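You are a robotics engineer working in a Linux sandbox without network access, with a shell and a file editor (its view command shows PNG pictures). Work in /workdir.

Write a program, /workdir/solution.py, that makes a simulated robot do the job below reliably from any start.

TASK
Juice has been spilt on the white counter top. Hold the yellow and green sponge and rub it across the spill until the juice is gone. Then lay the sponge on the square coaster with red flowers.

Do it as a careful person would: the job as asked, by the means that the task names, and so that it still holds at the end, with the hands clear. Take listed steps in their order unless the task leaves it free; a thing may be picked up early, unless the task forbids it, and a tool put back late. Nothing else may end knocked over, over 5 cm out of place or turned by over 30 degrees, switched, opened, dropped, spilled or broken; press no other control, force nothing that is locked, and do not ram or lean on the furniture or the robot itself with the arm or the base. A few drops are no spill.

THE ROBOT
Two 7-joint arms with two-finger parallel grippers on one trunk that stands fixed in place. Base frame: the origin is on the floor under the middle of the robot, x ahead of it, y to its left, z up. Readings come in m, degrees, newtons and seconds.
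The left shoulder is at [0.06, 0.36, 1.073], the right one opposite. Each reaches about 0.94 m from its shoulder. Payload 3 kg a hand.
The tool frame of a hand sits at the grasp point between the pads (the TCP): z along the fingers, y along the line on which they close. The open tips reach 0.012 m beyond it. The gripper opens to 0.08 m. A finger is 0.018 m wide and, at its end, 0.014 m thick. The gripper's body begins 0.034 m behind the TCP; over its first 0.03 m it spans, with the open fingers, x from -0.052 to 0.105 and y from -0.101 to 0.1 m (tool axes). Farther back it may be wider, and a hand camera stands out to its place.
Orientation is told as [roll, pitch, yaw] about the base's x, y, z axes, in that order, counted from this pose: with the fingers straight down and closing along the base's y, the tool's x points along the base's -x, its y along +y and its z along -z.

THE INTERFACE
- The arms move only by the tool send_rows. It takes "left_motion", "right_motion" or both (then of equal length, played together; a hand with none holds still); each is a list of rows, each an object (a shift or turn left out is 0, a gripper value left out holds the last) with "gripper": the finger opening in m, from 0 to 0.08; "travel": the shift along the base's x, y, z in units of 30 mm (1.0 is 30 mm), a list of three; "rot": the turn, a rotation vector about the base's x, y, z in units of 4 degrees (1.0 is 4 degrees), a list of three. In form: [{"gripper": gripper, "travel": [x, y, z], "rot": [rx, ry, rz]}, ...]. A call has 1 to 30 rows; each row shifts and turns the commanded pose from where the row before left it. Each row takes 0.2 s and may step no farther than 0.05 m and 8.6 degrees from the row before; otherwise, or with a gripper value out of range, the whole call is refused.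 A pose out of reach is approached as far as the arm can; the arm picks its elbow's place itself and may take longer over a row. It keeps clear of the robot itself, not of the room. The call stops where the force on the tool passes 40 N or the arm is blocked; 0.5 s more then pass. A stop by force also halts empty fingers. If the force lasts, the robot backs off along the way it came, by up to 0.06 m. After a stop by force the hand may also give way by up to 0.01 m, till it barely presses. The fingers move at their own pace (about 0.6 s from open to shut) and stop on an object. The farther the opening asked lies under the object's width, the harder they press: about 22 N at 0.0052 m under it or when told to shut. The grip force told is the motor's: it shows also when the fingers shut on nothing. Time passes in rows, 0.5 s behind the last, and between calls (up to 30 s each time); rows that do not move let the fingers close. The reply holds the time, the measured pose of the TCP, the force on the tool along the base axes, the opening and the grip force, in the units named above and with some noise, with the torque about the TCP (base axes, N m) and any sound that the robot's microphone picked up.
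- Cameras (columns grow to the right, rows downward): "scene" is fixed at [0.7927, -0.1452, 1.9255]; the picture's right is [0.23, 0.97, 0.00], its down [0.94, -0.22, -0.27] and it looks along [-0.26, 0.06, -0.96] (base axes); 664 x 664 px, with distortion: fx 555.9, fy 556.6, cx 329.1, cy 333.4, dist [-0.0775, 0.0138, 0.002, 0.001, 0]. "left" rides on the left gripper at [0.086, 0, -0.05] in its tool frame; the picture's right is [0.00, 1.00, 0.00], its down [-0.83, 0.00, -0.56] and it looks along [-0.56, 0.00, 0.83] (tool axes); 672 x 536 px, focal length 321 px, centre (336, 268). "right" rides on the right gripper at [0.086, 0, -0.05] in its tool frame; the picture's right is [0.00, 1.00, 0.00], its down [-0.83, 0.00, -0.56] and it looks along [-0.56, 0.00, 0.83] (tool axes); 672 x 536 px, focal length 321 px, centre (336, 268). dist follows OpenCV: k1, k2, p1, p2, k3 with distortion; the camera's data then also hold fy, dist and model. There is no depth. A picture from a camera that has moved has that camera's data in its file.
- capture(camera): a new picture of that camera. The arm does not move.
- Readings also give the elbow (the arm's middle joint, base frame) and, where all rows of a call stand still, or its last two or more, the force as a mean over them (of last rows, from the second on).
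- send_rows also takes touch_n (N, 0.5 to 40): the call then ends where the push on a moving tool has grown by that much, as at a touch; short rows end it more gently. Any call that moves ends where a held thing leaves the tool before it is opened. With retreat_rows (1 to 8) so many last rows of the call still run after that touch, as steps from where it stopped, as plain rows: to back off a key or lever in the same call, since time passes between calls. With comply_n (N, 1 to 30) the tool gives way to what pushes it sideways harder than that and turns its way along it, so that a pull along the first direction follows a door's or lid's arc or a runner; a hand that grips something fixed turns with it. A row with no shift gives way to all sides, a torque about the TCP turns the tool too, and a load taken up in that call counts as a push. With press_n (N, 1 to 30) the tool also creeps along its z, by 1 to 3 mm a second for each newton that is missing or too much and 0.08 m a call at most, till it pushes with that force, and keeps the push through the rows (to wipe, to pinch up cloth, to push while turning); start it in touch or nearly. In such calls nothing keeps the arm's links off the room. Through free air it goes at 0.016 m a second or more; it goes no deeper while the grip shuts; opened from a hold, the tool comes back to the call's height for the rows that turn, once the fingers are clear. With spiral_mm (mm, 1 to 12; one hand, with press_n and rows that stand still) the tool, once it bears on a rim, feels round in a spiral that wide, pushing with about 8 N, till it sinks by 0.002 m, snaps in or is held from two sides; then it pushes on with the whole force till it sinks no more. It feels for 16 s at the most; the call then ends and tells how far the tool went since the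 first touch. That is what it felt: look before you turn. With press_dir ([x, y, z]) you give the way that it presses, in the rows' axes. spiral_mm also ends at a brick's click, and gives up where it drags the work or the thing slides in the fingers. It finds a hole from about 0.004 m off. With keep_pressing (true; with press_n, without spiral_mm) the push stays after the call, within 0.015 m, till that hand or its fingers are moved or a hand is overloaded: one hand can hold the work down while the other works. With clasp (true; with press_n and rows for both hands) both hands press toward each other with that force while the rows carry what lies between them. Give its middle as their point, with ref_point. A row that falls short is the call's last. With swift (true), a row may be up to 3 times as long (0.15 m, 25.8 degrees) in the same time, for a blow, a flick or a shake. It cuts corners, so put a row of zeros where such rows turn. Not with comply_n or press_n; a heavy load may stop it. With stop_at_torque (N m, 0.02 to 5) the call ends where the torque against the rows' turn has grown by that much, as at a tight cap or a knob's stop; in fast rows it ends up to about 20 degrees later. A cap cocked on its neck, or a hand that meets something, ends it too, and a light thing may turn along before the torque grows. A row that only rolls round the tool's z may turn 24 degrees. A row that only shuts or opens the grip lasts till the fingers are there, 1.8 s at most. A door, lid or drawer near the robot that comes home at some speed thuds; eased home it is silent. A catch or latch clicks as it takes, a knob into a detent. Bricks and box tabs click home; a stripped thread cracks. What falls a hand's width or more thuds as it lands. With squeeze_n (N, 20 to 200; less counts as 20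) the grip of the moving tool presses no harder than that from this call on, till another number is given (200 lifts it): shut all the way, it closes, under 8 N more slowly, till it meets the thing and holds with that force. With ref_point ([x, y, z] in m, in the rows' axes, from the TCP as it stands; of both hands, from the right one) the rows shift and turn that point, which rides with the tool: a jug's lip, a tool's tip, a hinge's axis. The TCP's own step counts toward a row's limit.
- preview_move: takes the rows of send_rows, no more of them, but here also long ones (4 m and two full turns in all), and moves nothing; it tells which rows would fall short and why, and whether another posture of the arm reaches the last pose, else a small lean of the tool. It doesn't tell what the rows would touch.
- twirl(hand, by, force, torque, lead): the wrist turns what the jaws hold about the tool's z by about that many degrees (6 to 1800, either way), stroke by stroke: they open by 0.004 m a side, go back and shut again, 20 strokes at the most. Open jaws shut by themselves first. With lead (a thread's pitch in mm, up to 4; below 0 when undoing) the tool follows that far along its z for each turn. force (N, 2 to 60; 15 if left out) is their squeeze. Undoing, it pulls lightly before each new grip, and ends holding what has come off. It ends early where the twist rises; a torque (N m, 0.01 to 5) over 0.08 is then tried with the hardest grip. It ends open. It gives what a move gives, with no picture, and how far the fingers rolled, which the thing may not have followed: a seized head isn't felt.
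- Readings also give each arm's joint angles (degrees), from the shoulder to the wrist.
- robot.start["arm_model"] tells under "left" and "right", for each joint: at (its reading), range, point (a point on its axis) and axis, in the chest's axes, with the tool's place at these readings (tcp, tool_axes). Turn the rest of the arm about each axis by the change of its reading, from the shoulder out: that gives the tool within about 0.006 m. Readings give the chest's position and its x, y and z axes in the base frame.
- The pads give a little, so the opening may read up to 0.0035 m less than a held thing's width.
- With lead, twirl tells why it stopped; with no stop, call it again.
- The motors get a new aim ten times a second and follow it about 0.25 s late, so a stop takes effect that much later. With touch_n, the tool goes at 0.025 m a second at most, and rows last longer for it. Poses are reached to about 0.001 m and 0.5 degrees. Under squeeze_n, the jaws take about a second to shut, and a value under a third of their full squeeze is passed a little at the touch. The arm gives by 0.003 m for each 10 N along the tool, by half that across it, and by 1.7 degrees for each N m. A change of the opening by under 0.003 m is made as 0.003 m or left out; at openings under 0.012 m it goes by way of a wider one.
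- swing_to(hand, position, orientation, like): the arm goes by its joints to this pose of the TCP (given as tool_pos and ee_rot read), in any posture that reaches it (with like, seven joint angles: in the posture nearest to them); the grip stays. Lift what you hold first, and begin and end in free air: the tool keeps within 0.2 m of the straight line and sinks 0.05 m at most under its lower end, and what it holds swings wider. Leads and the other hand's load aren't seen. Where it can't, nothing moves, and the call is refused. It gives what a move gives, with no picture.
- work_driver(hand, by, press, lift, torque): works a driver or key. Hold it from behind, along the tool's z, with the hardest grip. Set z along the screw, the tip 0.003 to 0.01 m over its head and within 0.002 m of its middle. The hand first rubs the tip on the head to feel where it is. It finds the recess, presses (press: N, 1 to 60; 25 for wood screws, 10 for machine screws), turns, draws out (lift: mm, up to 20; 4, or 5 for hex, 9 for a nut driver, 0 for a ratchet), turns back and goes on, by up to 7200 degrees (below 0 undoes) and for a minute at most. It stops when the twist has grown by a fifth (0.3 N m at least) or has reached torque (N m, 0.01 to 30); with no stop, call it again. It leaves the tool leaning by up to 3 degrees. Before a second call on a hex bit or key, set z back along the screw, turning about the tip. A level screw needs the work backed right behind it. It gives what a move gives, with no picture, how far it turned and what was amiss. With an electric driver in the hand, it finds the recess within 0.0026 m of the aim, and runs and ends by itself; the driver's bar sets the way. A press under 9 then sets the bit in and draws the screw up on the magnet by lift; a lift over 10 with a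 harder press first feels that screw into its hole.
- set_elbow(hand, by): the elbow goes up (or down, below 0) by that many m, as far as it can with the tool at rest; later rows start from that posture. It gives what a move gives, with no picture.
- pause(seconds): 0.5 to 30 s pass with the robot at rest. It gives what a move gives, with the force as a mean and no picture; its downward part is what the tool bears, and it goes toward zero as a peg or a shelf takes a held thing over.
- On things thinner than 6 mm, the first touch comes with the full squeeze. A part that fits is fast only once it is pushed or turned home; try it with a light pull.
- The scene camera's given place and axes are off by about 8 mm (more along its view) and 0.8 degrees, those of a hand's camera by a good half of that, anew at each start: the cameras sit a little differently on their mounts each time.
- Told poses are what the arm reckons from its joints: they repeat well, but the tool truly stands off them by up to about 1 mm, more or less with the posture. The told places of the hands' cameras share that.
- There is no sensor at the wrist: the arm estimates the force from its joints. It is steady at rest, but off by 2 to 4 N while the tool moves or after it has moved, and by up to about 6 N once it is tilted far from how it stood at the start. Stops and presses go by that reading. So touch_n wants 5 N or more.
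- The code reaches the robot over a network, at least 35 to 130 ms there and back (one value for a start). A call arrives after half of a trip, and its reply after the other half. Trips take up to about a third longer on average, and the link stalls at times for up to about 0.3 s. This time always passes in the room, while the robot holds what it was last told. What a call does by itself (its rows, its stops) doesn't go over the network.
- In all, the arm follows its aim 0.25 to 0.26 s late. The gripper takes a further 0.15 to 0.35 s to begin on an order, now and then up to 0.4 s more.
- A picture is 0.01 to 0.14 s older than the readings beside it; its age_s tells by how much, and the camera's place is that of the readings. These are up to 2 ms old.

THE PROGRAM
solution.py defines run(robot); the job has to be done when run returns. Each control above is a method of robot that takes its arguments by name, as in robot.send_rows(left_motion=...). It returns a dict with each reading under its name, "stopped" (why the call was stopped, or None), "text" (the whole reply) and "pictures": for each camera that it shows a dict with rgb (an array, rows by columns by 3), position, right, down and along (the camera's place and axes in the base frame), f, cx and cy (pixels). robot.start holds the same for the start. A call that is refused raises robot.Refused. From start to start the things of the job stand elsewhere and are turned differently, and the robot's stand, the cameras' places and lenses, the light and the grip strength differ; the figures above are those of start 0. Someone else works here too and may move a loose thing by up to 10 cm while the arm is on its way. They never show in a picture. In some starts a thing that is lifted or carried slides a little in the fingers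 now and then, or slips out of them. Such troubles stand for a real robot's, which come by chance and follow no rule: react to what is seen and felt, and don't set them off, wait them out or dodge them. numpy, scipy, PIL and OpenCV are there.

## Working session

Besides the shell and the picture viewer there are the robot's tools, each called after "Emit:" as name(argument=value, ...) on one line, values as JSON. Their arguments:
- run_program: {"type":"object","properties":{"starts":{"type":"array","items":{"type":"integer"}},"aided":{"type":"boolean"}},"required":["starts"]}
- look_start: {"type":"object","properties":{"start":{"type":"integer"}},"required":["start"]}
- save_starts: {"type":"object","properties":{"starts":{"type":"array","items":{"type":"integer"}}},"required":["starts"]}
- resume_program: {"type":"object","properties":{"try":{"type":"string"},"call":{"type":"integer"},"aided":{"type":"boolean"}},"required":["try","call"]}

Start 0 reads:
time: 0.0
left_tool_pos: [0.5501, 0.2339, 1.1463]
left_ee_rot: [-0.1, 0.1, 0.1]
left_ft_force: [0.0, 0.0, 0.0]
left_wrist_torque: [0.0, 0.0, 0.0]
left_grip_width: 0.08
left_grip_force: 0.1
left_joint angles: [8.1, -9.8, 5.9, 118.4, 1.2, 71.3, 13.6]
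left_elbow: [0.086, 0.348, 1.398]
right_tool_pos: [0.4696, -0.2155, 1.1845]
right_ee_rot: [0.0, 0.0, 0.0]
right_ft_force: [0.0, 0.0, 0.0]
right_wrist_torque: [0.0, 0.0, 0.0]
right_grip_width: 0.08
right_grip_force: 0.1
right_joint angles: [11.9, -22.9, 6.3, 125.6, 2.5, 77.2, 17.2]
right_elbow: [0.0112, -0.3609, 1.3962]
chest position: [-0.0, -0.0, 1.073]
chest axes: [[1.0, 0.0, 0.0], [0.0, 1.0, 0.0], [0.0, 0.0, 1.0]]
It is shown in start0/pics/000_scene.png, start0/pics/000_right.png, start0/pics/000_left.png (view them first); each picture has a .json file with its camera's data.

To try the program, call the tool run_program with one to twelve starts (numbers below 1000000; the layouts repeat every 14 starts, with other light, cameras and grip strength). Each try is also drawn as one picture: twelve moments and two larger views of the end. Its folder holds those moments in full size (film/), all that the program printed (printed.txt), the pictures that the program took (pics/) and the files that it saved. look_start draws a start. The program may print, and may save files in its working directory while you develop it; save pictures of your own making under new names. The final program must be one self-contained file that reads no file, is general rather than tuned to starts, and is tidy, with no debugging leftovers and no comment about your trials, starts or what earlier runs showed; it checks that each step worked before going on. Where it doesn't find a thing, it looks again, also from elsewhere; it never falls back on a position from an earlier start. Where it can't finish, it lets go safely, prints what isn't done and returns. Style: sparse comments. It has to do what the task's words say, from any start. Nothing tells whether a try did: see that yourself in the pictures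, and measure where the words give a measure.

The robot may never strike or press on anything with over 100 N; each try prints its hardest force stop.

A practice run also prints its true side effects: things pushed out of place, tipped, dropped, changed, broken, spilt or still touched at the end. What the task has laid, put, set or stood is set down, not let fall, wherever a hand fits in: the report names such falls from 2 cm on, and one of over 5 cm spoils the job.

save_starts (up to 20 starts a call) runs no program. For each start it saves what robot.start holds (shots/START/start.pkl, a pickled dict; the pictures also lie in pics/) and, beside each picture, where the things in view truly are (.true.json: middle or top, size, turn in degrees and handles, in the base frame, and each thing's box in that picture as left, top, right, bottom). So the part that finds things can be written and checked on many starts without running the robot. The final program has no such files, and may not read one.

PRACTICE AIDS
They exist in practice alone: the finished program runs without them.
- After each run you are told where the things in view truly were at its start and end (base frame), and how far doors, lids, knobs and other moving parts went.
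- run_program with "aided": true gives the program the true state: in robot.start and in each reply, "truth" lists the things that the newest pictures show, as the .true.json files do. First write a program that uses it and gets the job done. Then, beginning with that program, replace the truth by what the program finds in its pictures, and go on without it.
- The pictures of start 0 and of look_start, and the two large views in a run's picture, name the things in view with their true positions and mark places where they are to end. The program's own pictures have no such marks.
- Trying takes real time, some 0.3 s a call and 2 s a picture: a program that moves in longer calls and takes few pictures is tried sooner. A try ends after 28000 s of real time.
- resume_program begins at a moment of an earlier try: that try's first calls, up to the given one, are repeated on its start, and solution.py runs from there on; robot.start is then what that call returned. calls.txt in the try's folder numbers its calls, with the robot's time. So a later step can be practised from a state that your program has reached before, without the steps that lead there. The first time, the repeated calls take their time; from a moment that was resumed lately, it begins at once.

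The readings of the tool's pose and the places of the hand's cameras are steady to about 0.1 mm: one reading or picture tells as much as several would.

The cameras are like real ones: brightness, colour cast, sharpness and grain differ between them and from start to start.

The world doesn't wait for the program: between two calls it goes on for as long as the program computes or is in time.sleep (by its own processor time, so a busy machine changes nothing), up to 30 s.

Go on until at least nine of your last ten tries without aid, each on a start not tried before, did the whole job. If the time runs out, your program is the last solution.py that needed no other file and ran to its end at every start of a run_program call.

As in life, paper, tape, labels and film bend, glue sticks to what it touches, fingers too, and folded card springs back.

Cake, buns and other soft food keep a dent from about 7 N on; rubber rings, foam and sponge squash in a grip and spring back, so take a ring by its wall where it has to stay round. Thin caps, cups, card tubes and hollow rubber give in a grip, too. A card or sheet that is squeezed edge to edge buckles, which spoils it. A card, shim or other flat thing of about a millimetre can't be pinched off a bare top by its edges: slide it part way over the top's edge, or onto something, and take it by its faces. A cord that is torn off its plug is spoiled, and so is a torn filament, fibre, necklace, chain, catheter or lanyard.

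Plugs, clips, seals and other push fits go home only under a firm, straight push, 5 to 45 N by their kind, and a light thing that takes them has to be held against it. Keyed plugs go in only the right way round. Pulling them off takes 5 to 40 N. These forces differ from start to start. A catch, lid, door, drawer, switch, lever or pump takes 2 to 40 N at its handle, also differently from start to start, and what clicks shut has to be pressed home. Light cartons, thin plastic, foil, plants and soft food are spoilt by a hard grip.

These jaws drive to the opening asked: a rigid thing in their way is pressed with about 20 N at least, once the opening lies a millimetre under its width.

```bash
cd /workdir; ls -laR . | head -50; cat start0/pics/*.json; nproc; free -g; python3 -c "import cv2, scipy, numpy; print(cv2.__version__, scipy.__version__, numpy.__version__)"
```

```text
.:
total 16
drwxr-xr-x  4 agent agent 4096 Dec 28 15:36 .
drwxr-xr-x 22 root  root  4096 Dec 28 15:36 ..
drwxr-xr-x  2 agent agent 4096 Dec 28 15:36 pics
drwxr-xr-x  3 agent agent 4096 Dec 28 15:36 start0

./pics:
total 8
drwxr-xr-x 2 agent agent 4096 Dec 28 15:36 .
drwxr-xr-x 4 agent agent 4096 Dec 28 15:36 ..

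./start0:
total 12
drwxr-xr-x 3 agent agent 4096 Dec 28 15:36 .
drwxr-xr-x 4 agent agent 4096 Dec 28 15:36 ..
drwxr-xr-x 2 agent agent 4096 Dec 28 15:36 pics

./start0/pics:
total 1676
drwxr-xr-x 2 agent agent   4096 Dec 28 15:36 .
drwxr-xr-x 3 agent agent   4096 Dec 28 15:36 ..
-rw-r--r-- 1 agent agent    193 Jan  1  1970 000_left.json
-rw-r--r-- 1 agent agent 452193 Jan  1  1970 000_left.png
-rw-r--r-- 1 agent agent    195 Jan  1  1970 000_right.json
-rw-r--r-- 1 agent agent 532238 Jan  1  1970 000_right.png
-rw-r--r-- 1 agent agent    272 Jan  1  1970 000_scene.json
-rw-r--r-- 1 agent agent 708011 Jan  1  1970 000_scene.png
{"position": [0.4646, 0.2333, 1.1957], "right": [-0.0036, 1.0, -0.0014], "down": [0.827, 0.0038, 0.5622], "along": [0.5622, 0.0009, -0.827], "f": 320.6, "cx": 336.0, "cy": 268.0, "age_s": 0.03}{"position": [0.3839, -0.2158, 1.2345], "right": [-0.0017, 1.0, 0.0006], "down": [0.8266, 0.001, 0.5628], "along": [0.5628, 0.0015, -0.8266], "f": 320.6, "cx": 336.0, "cy": 268.0, "age_s": 0.028}{"position": [0.7927, -0.1452, 1.9255], "right": [0.2333, 0.9724, 0.0], "down": [0.9362, -0.2246, -0.2704], "along": [-0.263, 0.0631, -0.9627], "f": 555.9, "cx": 329.1, "cy": 333.4, "fy": 556.6, "dist": [-0.0775, 0.0138, 0.002, 0.001, 0], "model": "radial", "age_s": 0.11}2
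               total        used        free      shared  buff/cache   available
Mem:               3           0           3           0           0           3
Swap:              0           0           0
4.12.0 1.16.1 2.3.5
```

View /workdir/start0/pics/000_scene.png

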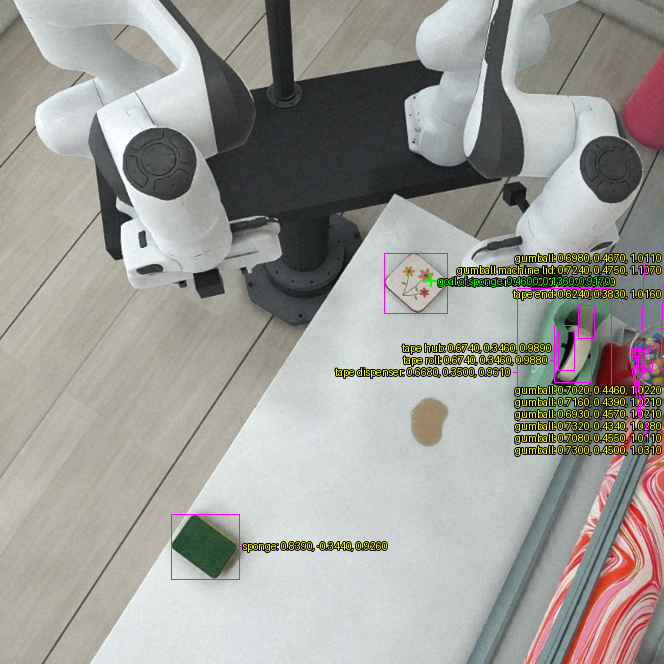

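View /workdir/start0/pics/000_right.png

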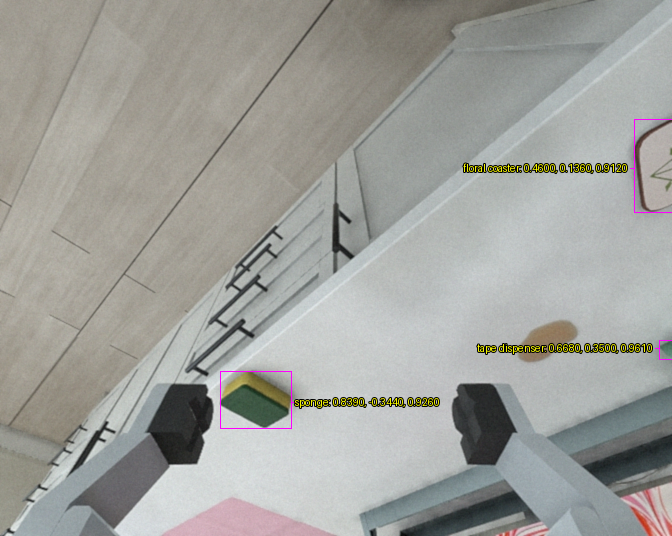

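View /workdir/start0/pics/000_left.png

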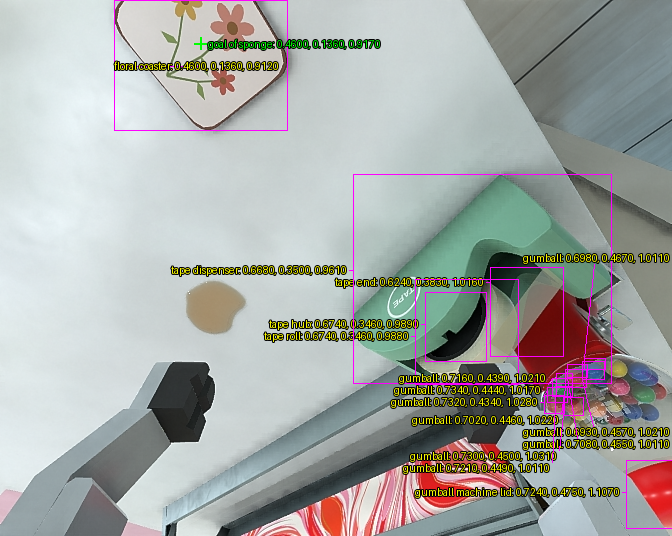

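Emit:
save_starts(starts=[0,1,2,3,4,5,6,7,8,9,10,11,12,13])

```text
shots/0: start.pkl, pics/000_scene.true.json, pics/000_right.true.json, pics/000_left.true.json
shots/1: start.pkl, pics/000_scene.true.json, pics/000_right.true.json, pics/000_left.true.json
shots/2: start.pkl, pics/000_scene.true.json, pics/000_right.true.json, pics/000_left.true.json
shots/3: start.pkl, pics/000_scene.true.json, pics/000_right.true.json, pics/000_left.true.json
shots/4: start.pkl, pics/000_scene.true.json, pics/000_right.true.json, pics/000_left.true.json
shots/5: start.pkl, pics/000_scene.true.json, pics/000_right.true.json, pics/000_left.true.json
shots/6: start.pkl, pics/000_scene.true.json, pics/000_right.true.json, pics/000_left.true.json
shots/7: start.pkl, pics/000_scene.true.json, pics/000_right.true.json, pics/000_left.true.json
shots/8: start.pkl, pics/000_scene.true.json, pics/000_right.true.json, pics/000_left.true.json
shots/9: start.pkl, pics/000_scene.true.json, pics/000_right.true.json, pics/000_left.true.json
shots/10: start.pkl, pics/000_scene.true.json, pics/000_right.true.json, pics/000_left.true.json
shots/11: start.pkl, pics/000_scene.true.json, pics/000_right.true.json, pics/000_left.true.json
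shots/12: start.pkl, pics/000_scene.true.json, pics/000_right.true.json, pics/000_left.true.json
shots/13: start.pkl, pics/000_scene.true.json, pics/000_right.true.json, pics/000_left.true.json
```

```bash
cd /workdir; ls shots/0 shots/0/pics; cat shots/0/pics/000_scene.true.json | head -c 3000; echo; python3 -c "
import pickle
d=pickle.load(open('shots/0/start.pkl','rb'))
for k,v in d.items():
    if k=='pictures':
        for c,p in v.items(): print(c,{a:(b if a!='rgb' else b.shape) for a,b in p.items()})
    else: print(k,':',v)
"
python3 -c "
import cv2, numpy as np
for j,rng in enumerate([range(0,6),range(6,12),range(12,14)]):
    ims=[cv2.imread(f'shots/{i}/pics/000_scene.png') for i in rng]
    for i,im in zip(rng,ims): print(i,im.shape); cv2.putText(im,str(i),(10,30),0,1,(0,0,255),2)
    ims=[cv2.resize(im,(664,664)) for im in ims]
    while len(ims)<6: ims.append(np.zeros_like(ims[0]))
    cv2.imwrite(f'/tmp/m{j}.png',np.vstack([np.hstack(ims[:3]),np.hstack(ims[3:])]))
"
```

```text
shots/0:
pics
start.pkl

shots/0/pics:
000_left.json
000_left.png
000_left.true.json
000_right.json
000_right.png
000_right.true.json
000_scene.json
000_scene.png
000_scene.true.json
{"time_s": 0.0, "things": [{"name": "sponge", "centre": [0.839, -0.344, 0.926], "corners": [[0.851, -0.291, 0.913], [0.785, -0.352, 0.913], [0.826, -0.396, 0.913], [0.892, -0.335, 0.927]], "top_z": 0.942, "box": [171, 514, 239, 579]}, {"name": "floral coaster", "centre": [0.46, 0.136, 0.912], "size": [0.095, 0.095, 0.004], "yaw": 33.0, "tilt": 0, "foot_top_z": [0.91, 0.914], "box": [384, 253, 447, 313]}, {"name": "tape end", "centre": [0.624, 0.383, 1.016], "corners": [[0.662, 0.371, 1.032], [0.601, 0.416, 1.003], [0.586, 0.396, 1.003], [0.647, 0.351, 1.032]], "top_z": 1.032, "own_corners": [[0.662, 0.371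, 1.032], [0.601, 0.416, 1.003], [0.586, 0.396, 1.003], [0.647, 0.351, 1.032]], "lies_open": 1.0, "box": [578, 305, 594, 338]}, {"name": "tape hub", "centre": [0.674, 0.346, 0.989], "size": [0.051, 0.074, 0.074], "yaw": 54.0, "tilt": 0, "foot_top_z": [0.952, 1.026], "box": [558, 331, 574, 370]}, {"name": "tape roll", "centre": [0.674, 0.346, 0.988], "size": [0.025, 0.097, 0.097], "yaw": 54.0, "tilt": 0, "foot_top_z": [0.94, 1.037], "box": [554, 325, 591, 382]}, {"name": "tape dispenser", "centre": [0.668, 0.35, 0.961], "size": [0.218, 0.08, 0.102], "yaw": -36.0, "tilt": 0, "foot_top_z": [0.91, 1.012], "box": [517, 288, 611, 421]}, {"name": "gumball", "centre": [0.702, 0.446, 1.022], "size": [0.015, 0.015, 0.015], "yaw": -45.0, "tilt": 0, "foot_top_z": [1.014, 1.029], "box": [632, 348, 641, 356]}, {"name": "gumball", "centre": [0.716, 0.439, 1.021], "size": [0.015, 0.015, 0.015], "yaw": -45.0, "tilt": 0, "foot_top_z": [1.014, 1.029], "box": [631, 356, 641, 365]}, {"name": "gumball", "centre": [0.693, 0.457, 1.021], "size": [0.015, 0.015, 0.015], "yaw": -45.0, "tilt": 0, "foot_top_z": [1.014, 1.029], "box": [635, 341, 645, 350]}, {"name": "gumball", "centre": [0.732, 0.434, 1.028], "size": [0.015, 0.015, 0.015], "yaw": -45.0, "tilt": 0, "foot_top_z": [1.021, 1.036], "box": [634, 365, 644, 373]}, {"name": "gumball machine lid", "centre": [0.724, 0.475, 1.107], "size": [0.07, 0.068, 0.023], "yaw": -123.0, "tilt": 0, "foot_top_z": [1.095, 1.118], "box": [661, 328, 676, 368]}, {"name": "gumball", "centre": [0.708, 0.455, 1.011], "size": [0.015, 0.015, 0.015], "yaw": -45.0, "tilt": 0, "foot_top_z": [1.004, 1.019], "box": [638, 351, 644, 359]}, {"name": "gumball", "centre": [0.73, 0.45, 1.031], "size": [0.015, 0.015, 0.015], "yaw": -45.0, "tilt": 2, "foot_top_z": [1.023, 1.039],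 "box": [642, 361, 652, 370]}, {"name": "gumball", "centre": [0.721, 0.449, 1.011], "size": [0.015, 0.015, 0.015], "yaw": -45.0, "tilt": 0, "foot_top_z": [1.004, 1.019]}, {"name": "gumball", "centre": [0.698, 0.467, 1.011], "size": [0.015, 0.015, 0.015], "yaw": -45.0, "tilt": 0, "foot_top_z": [1.004, 1.019], "box": [641, 345, 648, 353]}, {"name": "gumball", "centre": [0.734, 0.444, 1.017], "size": [0.015, 0.015, 0.015], "yaw": -45.0, "tilt": 0, "foot_top_z": [1.01, 1.025]}]}
stopped : None
text : time: 0.0
left_tool_pos: [0.5501, 0.2339, 1.1463]
left_ee_rot: [-0.1, 0.1, 0.1]
left_ft_force: [0.0, 0.0, 0.0]
left_wrist_torque: [0.0, 0.0, 0.0]
left_grip_width: 0.08
left_grip_force: 0.1
left_joint angles: [8.1, -9.8, 5.9, 118.4, 1.2, 71.3, 13.6]
left_elbow: [0.086, 0.348, 1.398]
right_tool_pos: [0.4696, -0.2155, 1.1845]
right_ee_rot: [0.0, 0.0, 0.0]
right_ft_force: [0.0, 0.0, 0.0]
right_wrist_torque: [0.0, 0.0, 0.0]
right_grip_width: 0.08
right_grip_force: 0.1
right_joint angles: [11.9, -22.9, 6.3, 125.6, 2.5, 77.2, 17.2]
right_elbow: [0.0112, -0.3609, 1.3962]
chest position: [-0.0, -0.0, 1.073]
chest axes: [[1.0, 0.0, 0.0], [0.0, 1.0, 0.0], [0.0, 0.0, 1.0]]
time : 0.0
left_tool_pos : [0.5501, 0.2339, 1.1463]
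left_ee_rot : [-0.1, 0.1, 0.1]
left_ft_force : [0.0, 0.0, 0.0]
left_wrist_torque : [0.0, 0.0, 0.0]
left_grip_width : 0.08
left_grip_force : 0.1
left_joint angles : [8.1, -9.8, 5.9, 118.4, 1.2, 71.3, 13.6]
left_elbow : [0.086, 0.348, 1.398]
right_tool_pos : [0.4696, -0.2155, 1.1845]
right_ee_rot : [0.0, 0.0, 0.0]
right_ft_force : [0.0, 0.0, 0.0]
right_wrist_torque : [0.0, 0.0, 0.0]
right_grip_width : 0.08
right_grip_force : 0.1
right_joint angles : [11.9, -22.9, 6.3, 125.6, 2.5, 77.2, 17.2]
right_elbow : [0.0112, -0.3609, 1.3962]
chest position : [-0.0, -0.0, 1.073]
chest axes : [[1.0, 0.0, 0.0], [0.0, 1.0, 0.0], [0.0, 0.0, 1.0]]
scene {'position': array([ 0.7927, -0.1452,  1.9255]), 'right': array([0.2333, 0.9724, 0.    ]), 'down': array([ 0.9362, -0.2246, -0.2704]), 'along': array([-0.263 ,  0.0631, -0.9627]), 'f': 555.9, 'cx': 329.1, 'cy': 333.4, 'fy': 556.6, 'dist': array([-0.0775,  0.0138,  0.002 ,  0.001 ,  0.    ]), 'model': 'radial', 'age_s': 0.11, 'rgb': (664, 664, 3)}
right {'position': array([ 0.3839, -0.2158,  1.2345]), 'right': array([-1.7e-03,  1.0e+00,  6.0e-04]), 'down': array([0.8266, 0.001 , 0.5628]), 'along': array([ 0.5628,  0.0015, -0.8266]), 'f': 320.6, 'cx': 336.0, 'cy': 268.0, 'age_s': 0.028, 'rgb': (536, 672, 3)}
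left {'position': array([0.4646, 0.2333, 1.1957]), 'right': array([-0.0036,  1.    , -0.0014]), 'down': array([0.827 , 0.0038, 0.5622]), 'along': array([ 0.5622,  0.0009, -0.827 ]), 'f': 320.6, 'cx': 336.0, 'cy': 268.0, 'age_s': 0.03, 'rgb': (536, 672, 3)}
arm_model : {'left': {'at': [8.05, -9.76, 5.91, 118.4, 1.19, 71.35, 13.64], 'range': [[-164.0, 164.0], [-99.0, 99.0], [-164.0, 164.0], [6.0, 174.0], [-164.0, 164.0], [-33.0, 179.0], [-209.0, 119.0]], 'point': [[0.06, 0.36, 0.0], [0.06, 0.36, 0.0], [0.0069, 0.3675, 0.3114], [0.0858, 0.3478, 0.3253], [0.4648, 0.2549, 0.2805], [0.4648, 0.2549, 0.2805], [0.5503, 0.2341, 0.1734]], 'axis': [[0.0, 0.0, -1.0], [0.1401, 0.9901, 0.0], [0.1679, -0.0238, -0.9855], [0.2399, 0.9706, 0.0175], [-0.921, 0.2218, 0.3203], [0.2335, 0.9724, -0.0021], [0.001, 0.002, 1.0]], 'slides': [False, False, False, False, False, False, False], 'tcp': [0.5502, 0.2339, 0.0734], 'tool_axes': [[-1.0, -0.0024, 0.001], [-0.0024, 1.0, -0.002], [-0.001, -0.002, -1.0]]}, 'right': {'at': [11.93, -22.94, 6.33, 125.59, 2.53, 77.24, 17.17], 'range': [[-164.0, 164.0], [-99.0, 99.0], [-164.0, 164.0], [6.0, 174.0], [-164.0, 164.0], [-33.0, 179.0], [-209.0, 119.0]], 'point': [[0.06, -0.36, 0.0], [0.06, -0.36, 0.0], [-0.0605, -0.3855, 0.291], [0.0115, -0.361, 0.323], [0.3856, -0.2413, 0.3185], [0.3856, -0.2413, 0.3185], [0.4696, -0.2153, 0.2115]], 'axis': [[0.0, 0.0, 1.0], [-0.2067, 0.9784, 0.0], [-0.3814, -0.0806, 0.9209], [-0.3047, 0.9515, -0.043], [0.9317, 0.2884, -0.2209], [-0.2957, 0.9553, 0.0], [0.0, 0.0, -1.0]], 'slides': [False, False, False, False, False, False, False], 'tcp': [0.4696, -0.2153, 0.1115], 'tool_axes': [[-1.0, -0.0005, 0.0], [-0.0005, 1.0, 0.0], [0.0, 0.0, -1.0]]}}
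0 (664, 664, 3)
1 (664, 664, 3)
2 (664, 664, 3)
3 (664, 664, 3)
4 (664, 664, 3)
5 (664, 664, 3)
6 (664, 664, 3)
7 (664, 664, 3)
8 (664, 664, 3)
9 (664, 664, 3)
10 (664, 664, 3)
11 (664, 664, 3)
12 (664, 664, 3)
13 (664, 664, 3)
```

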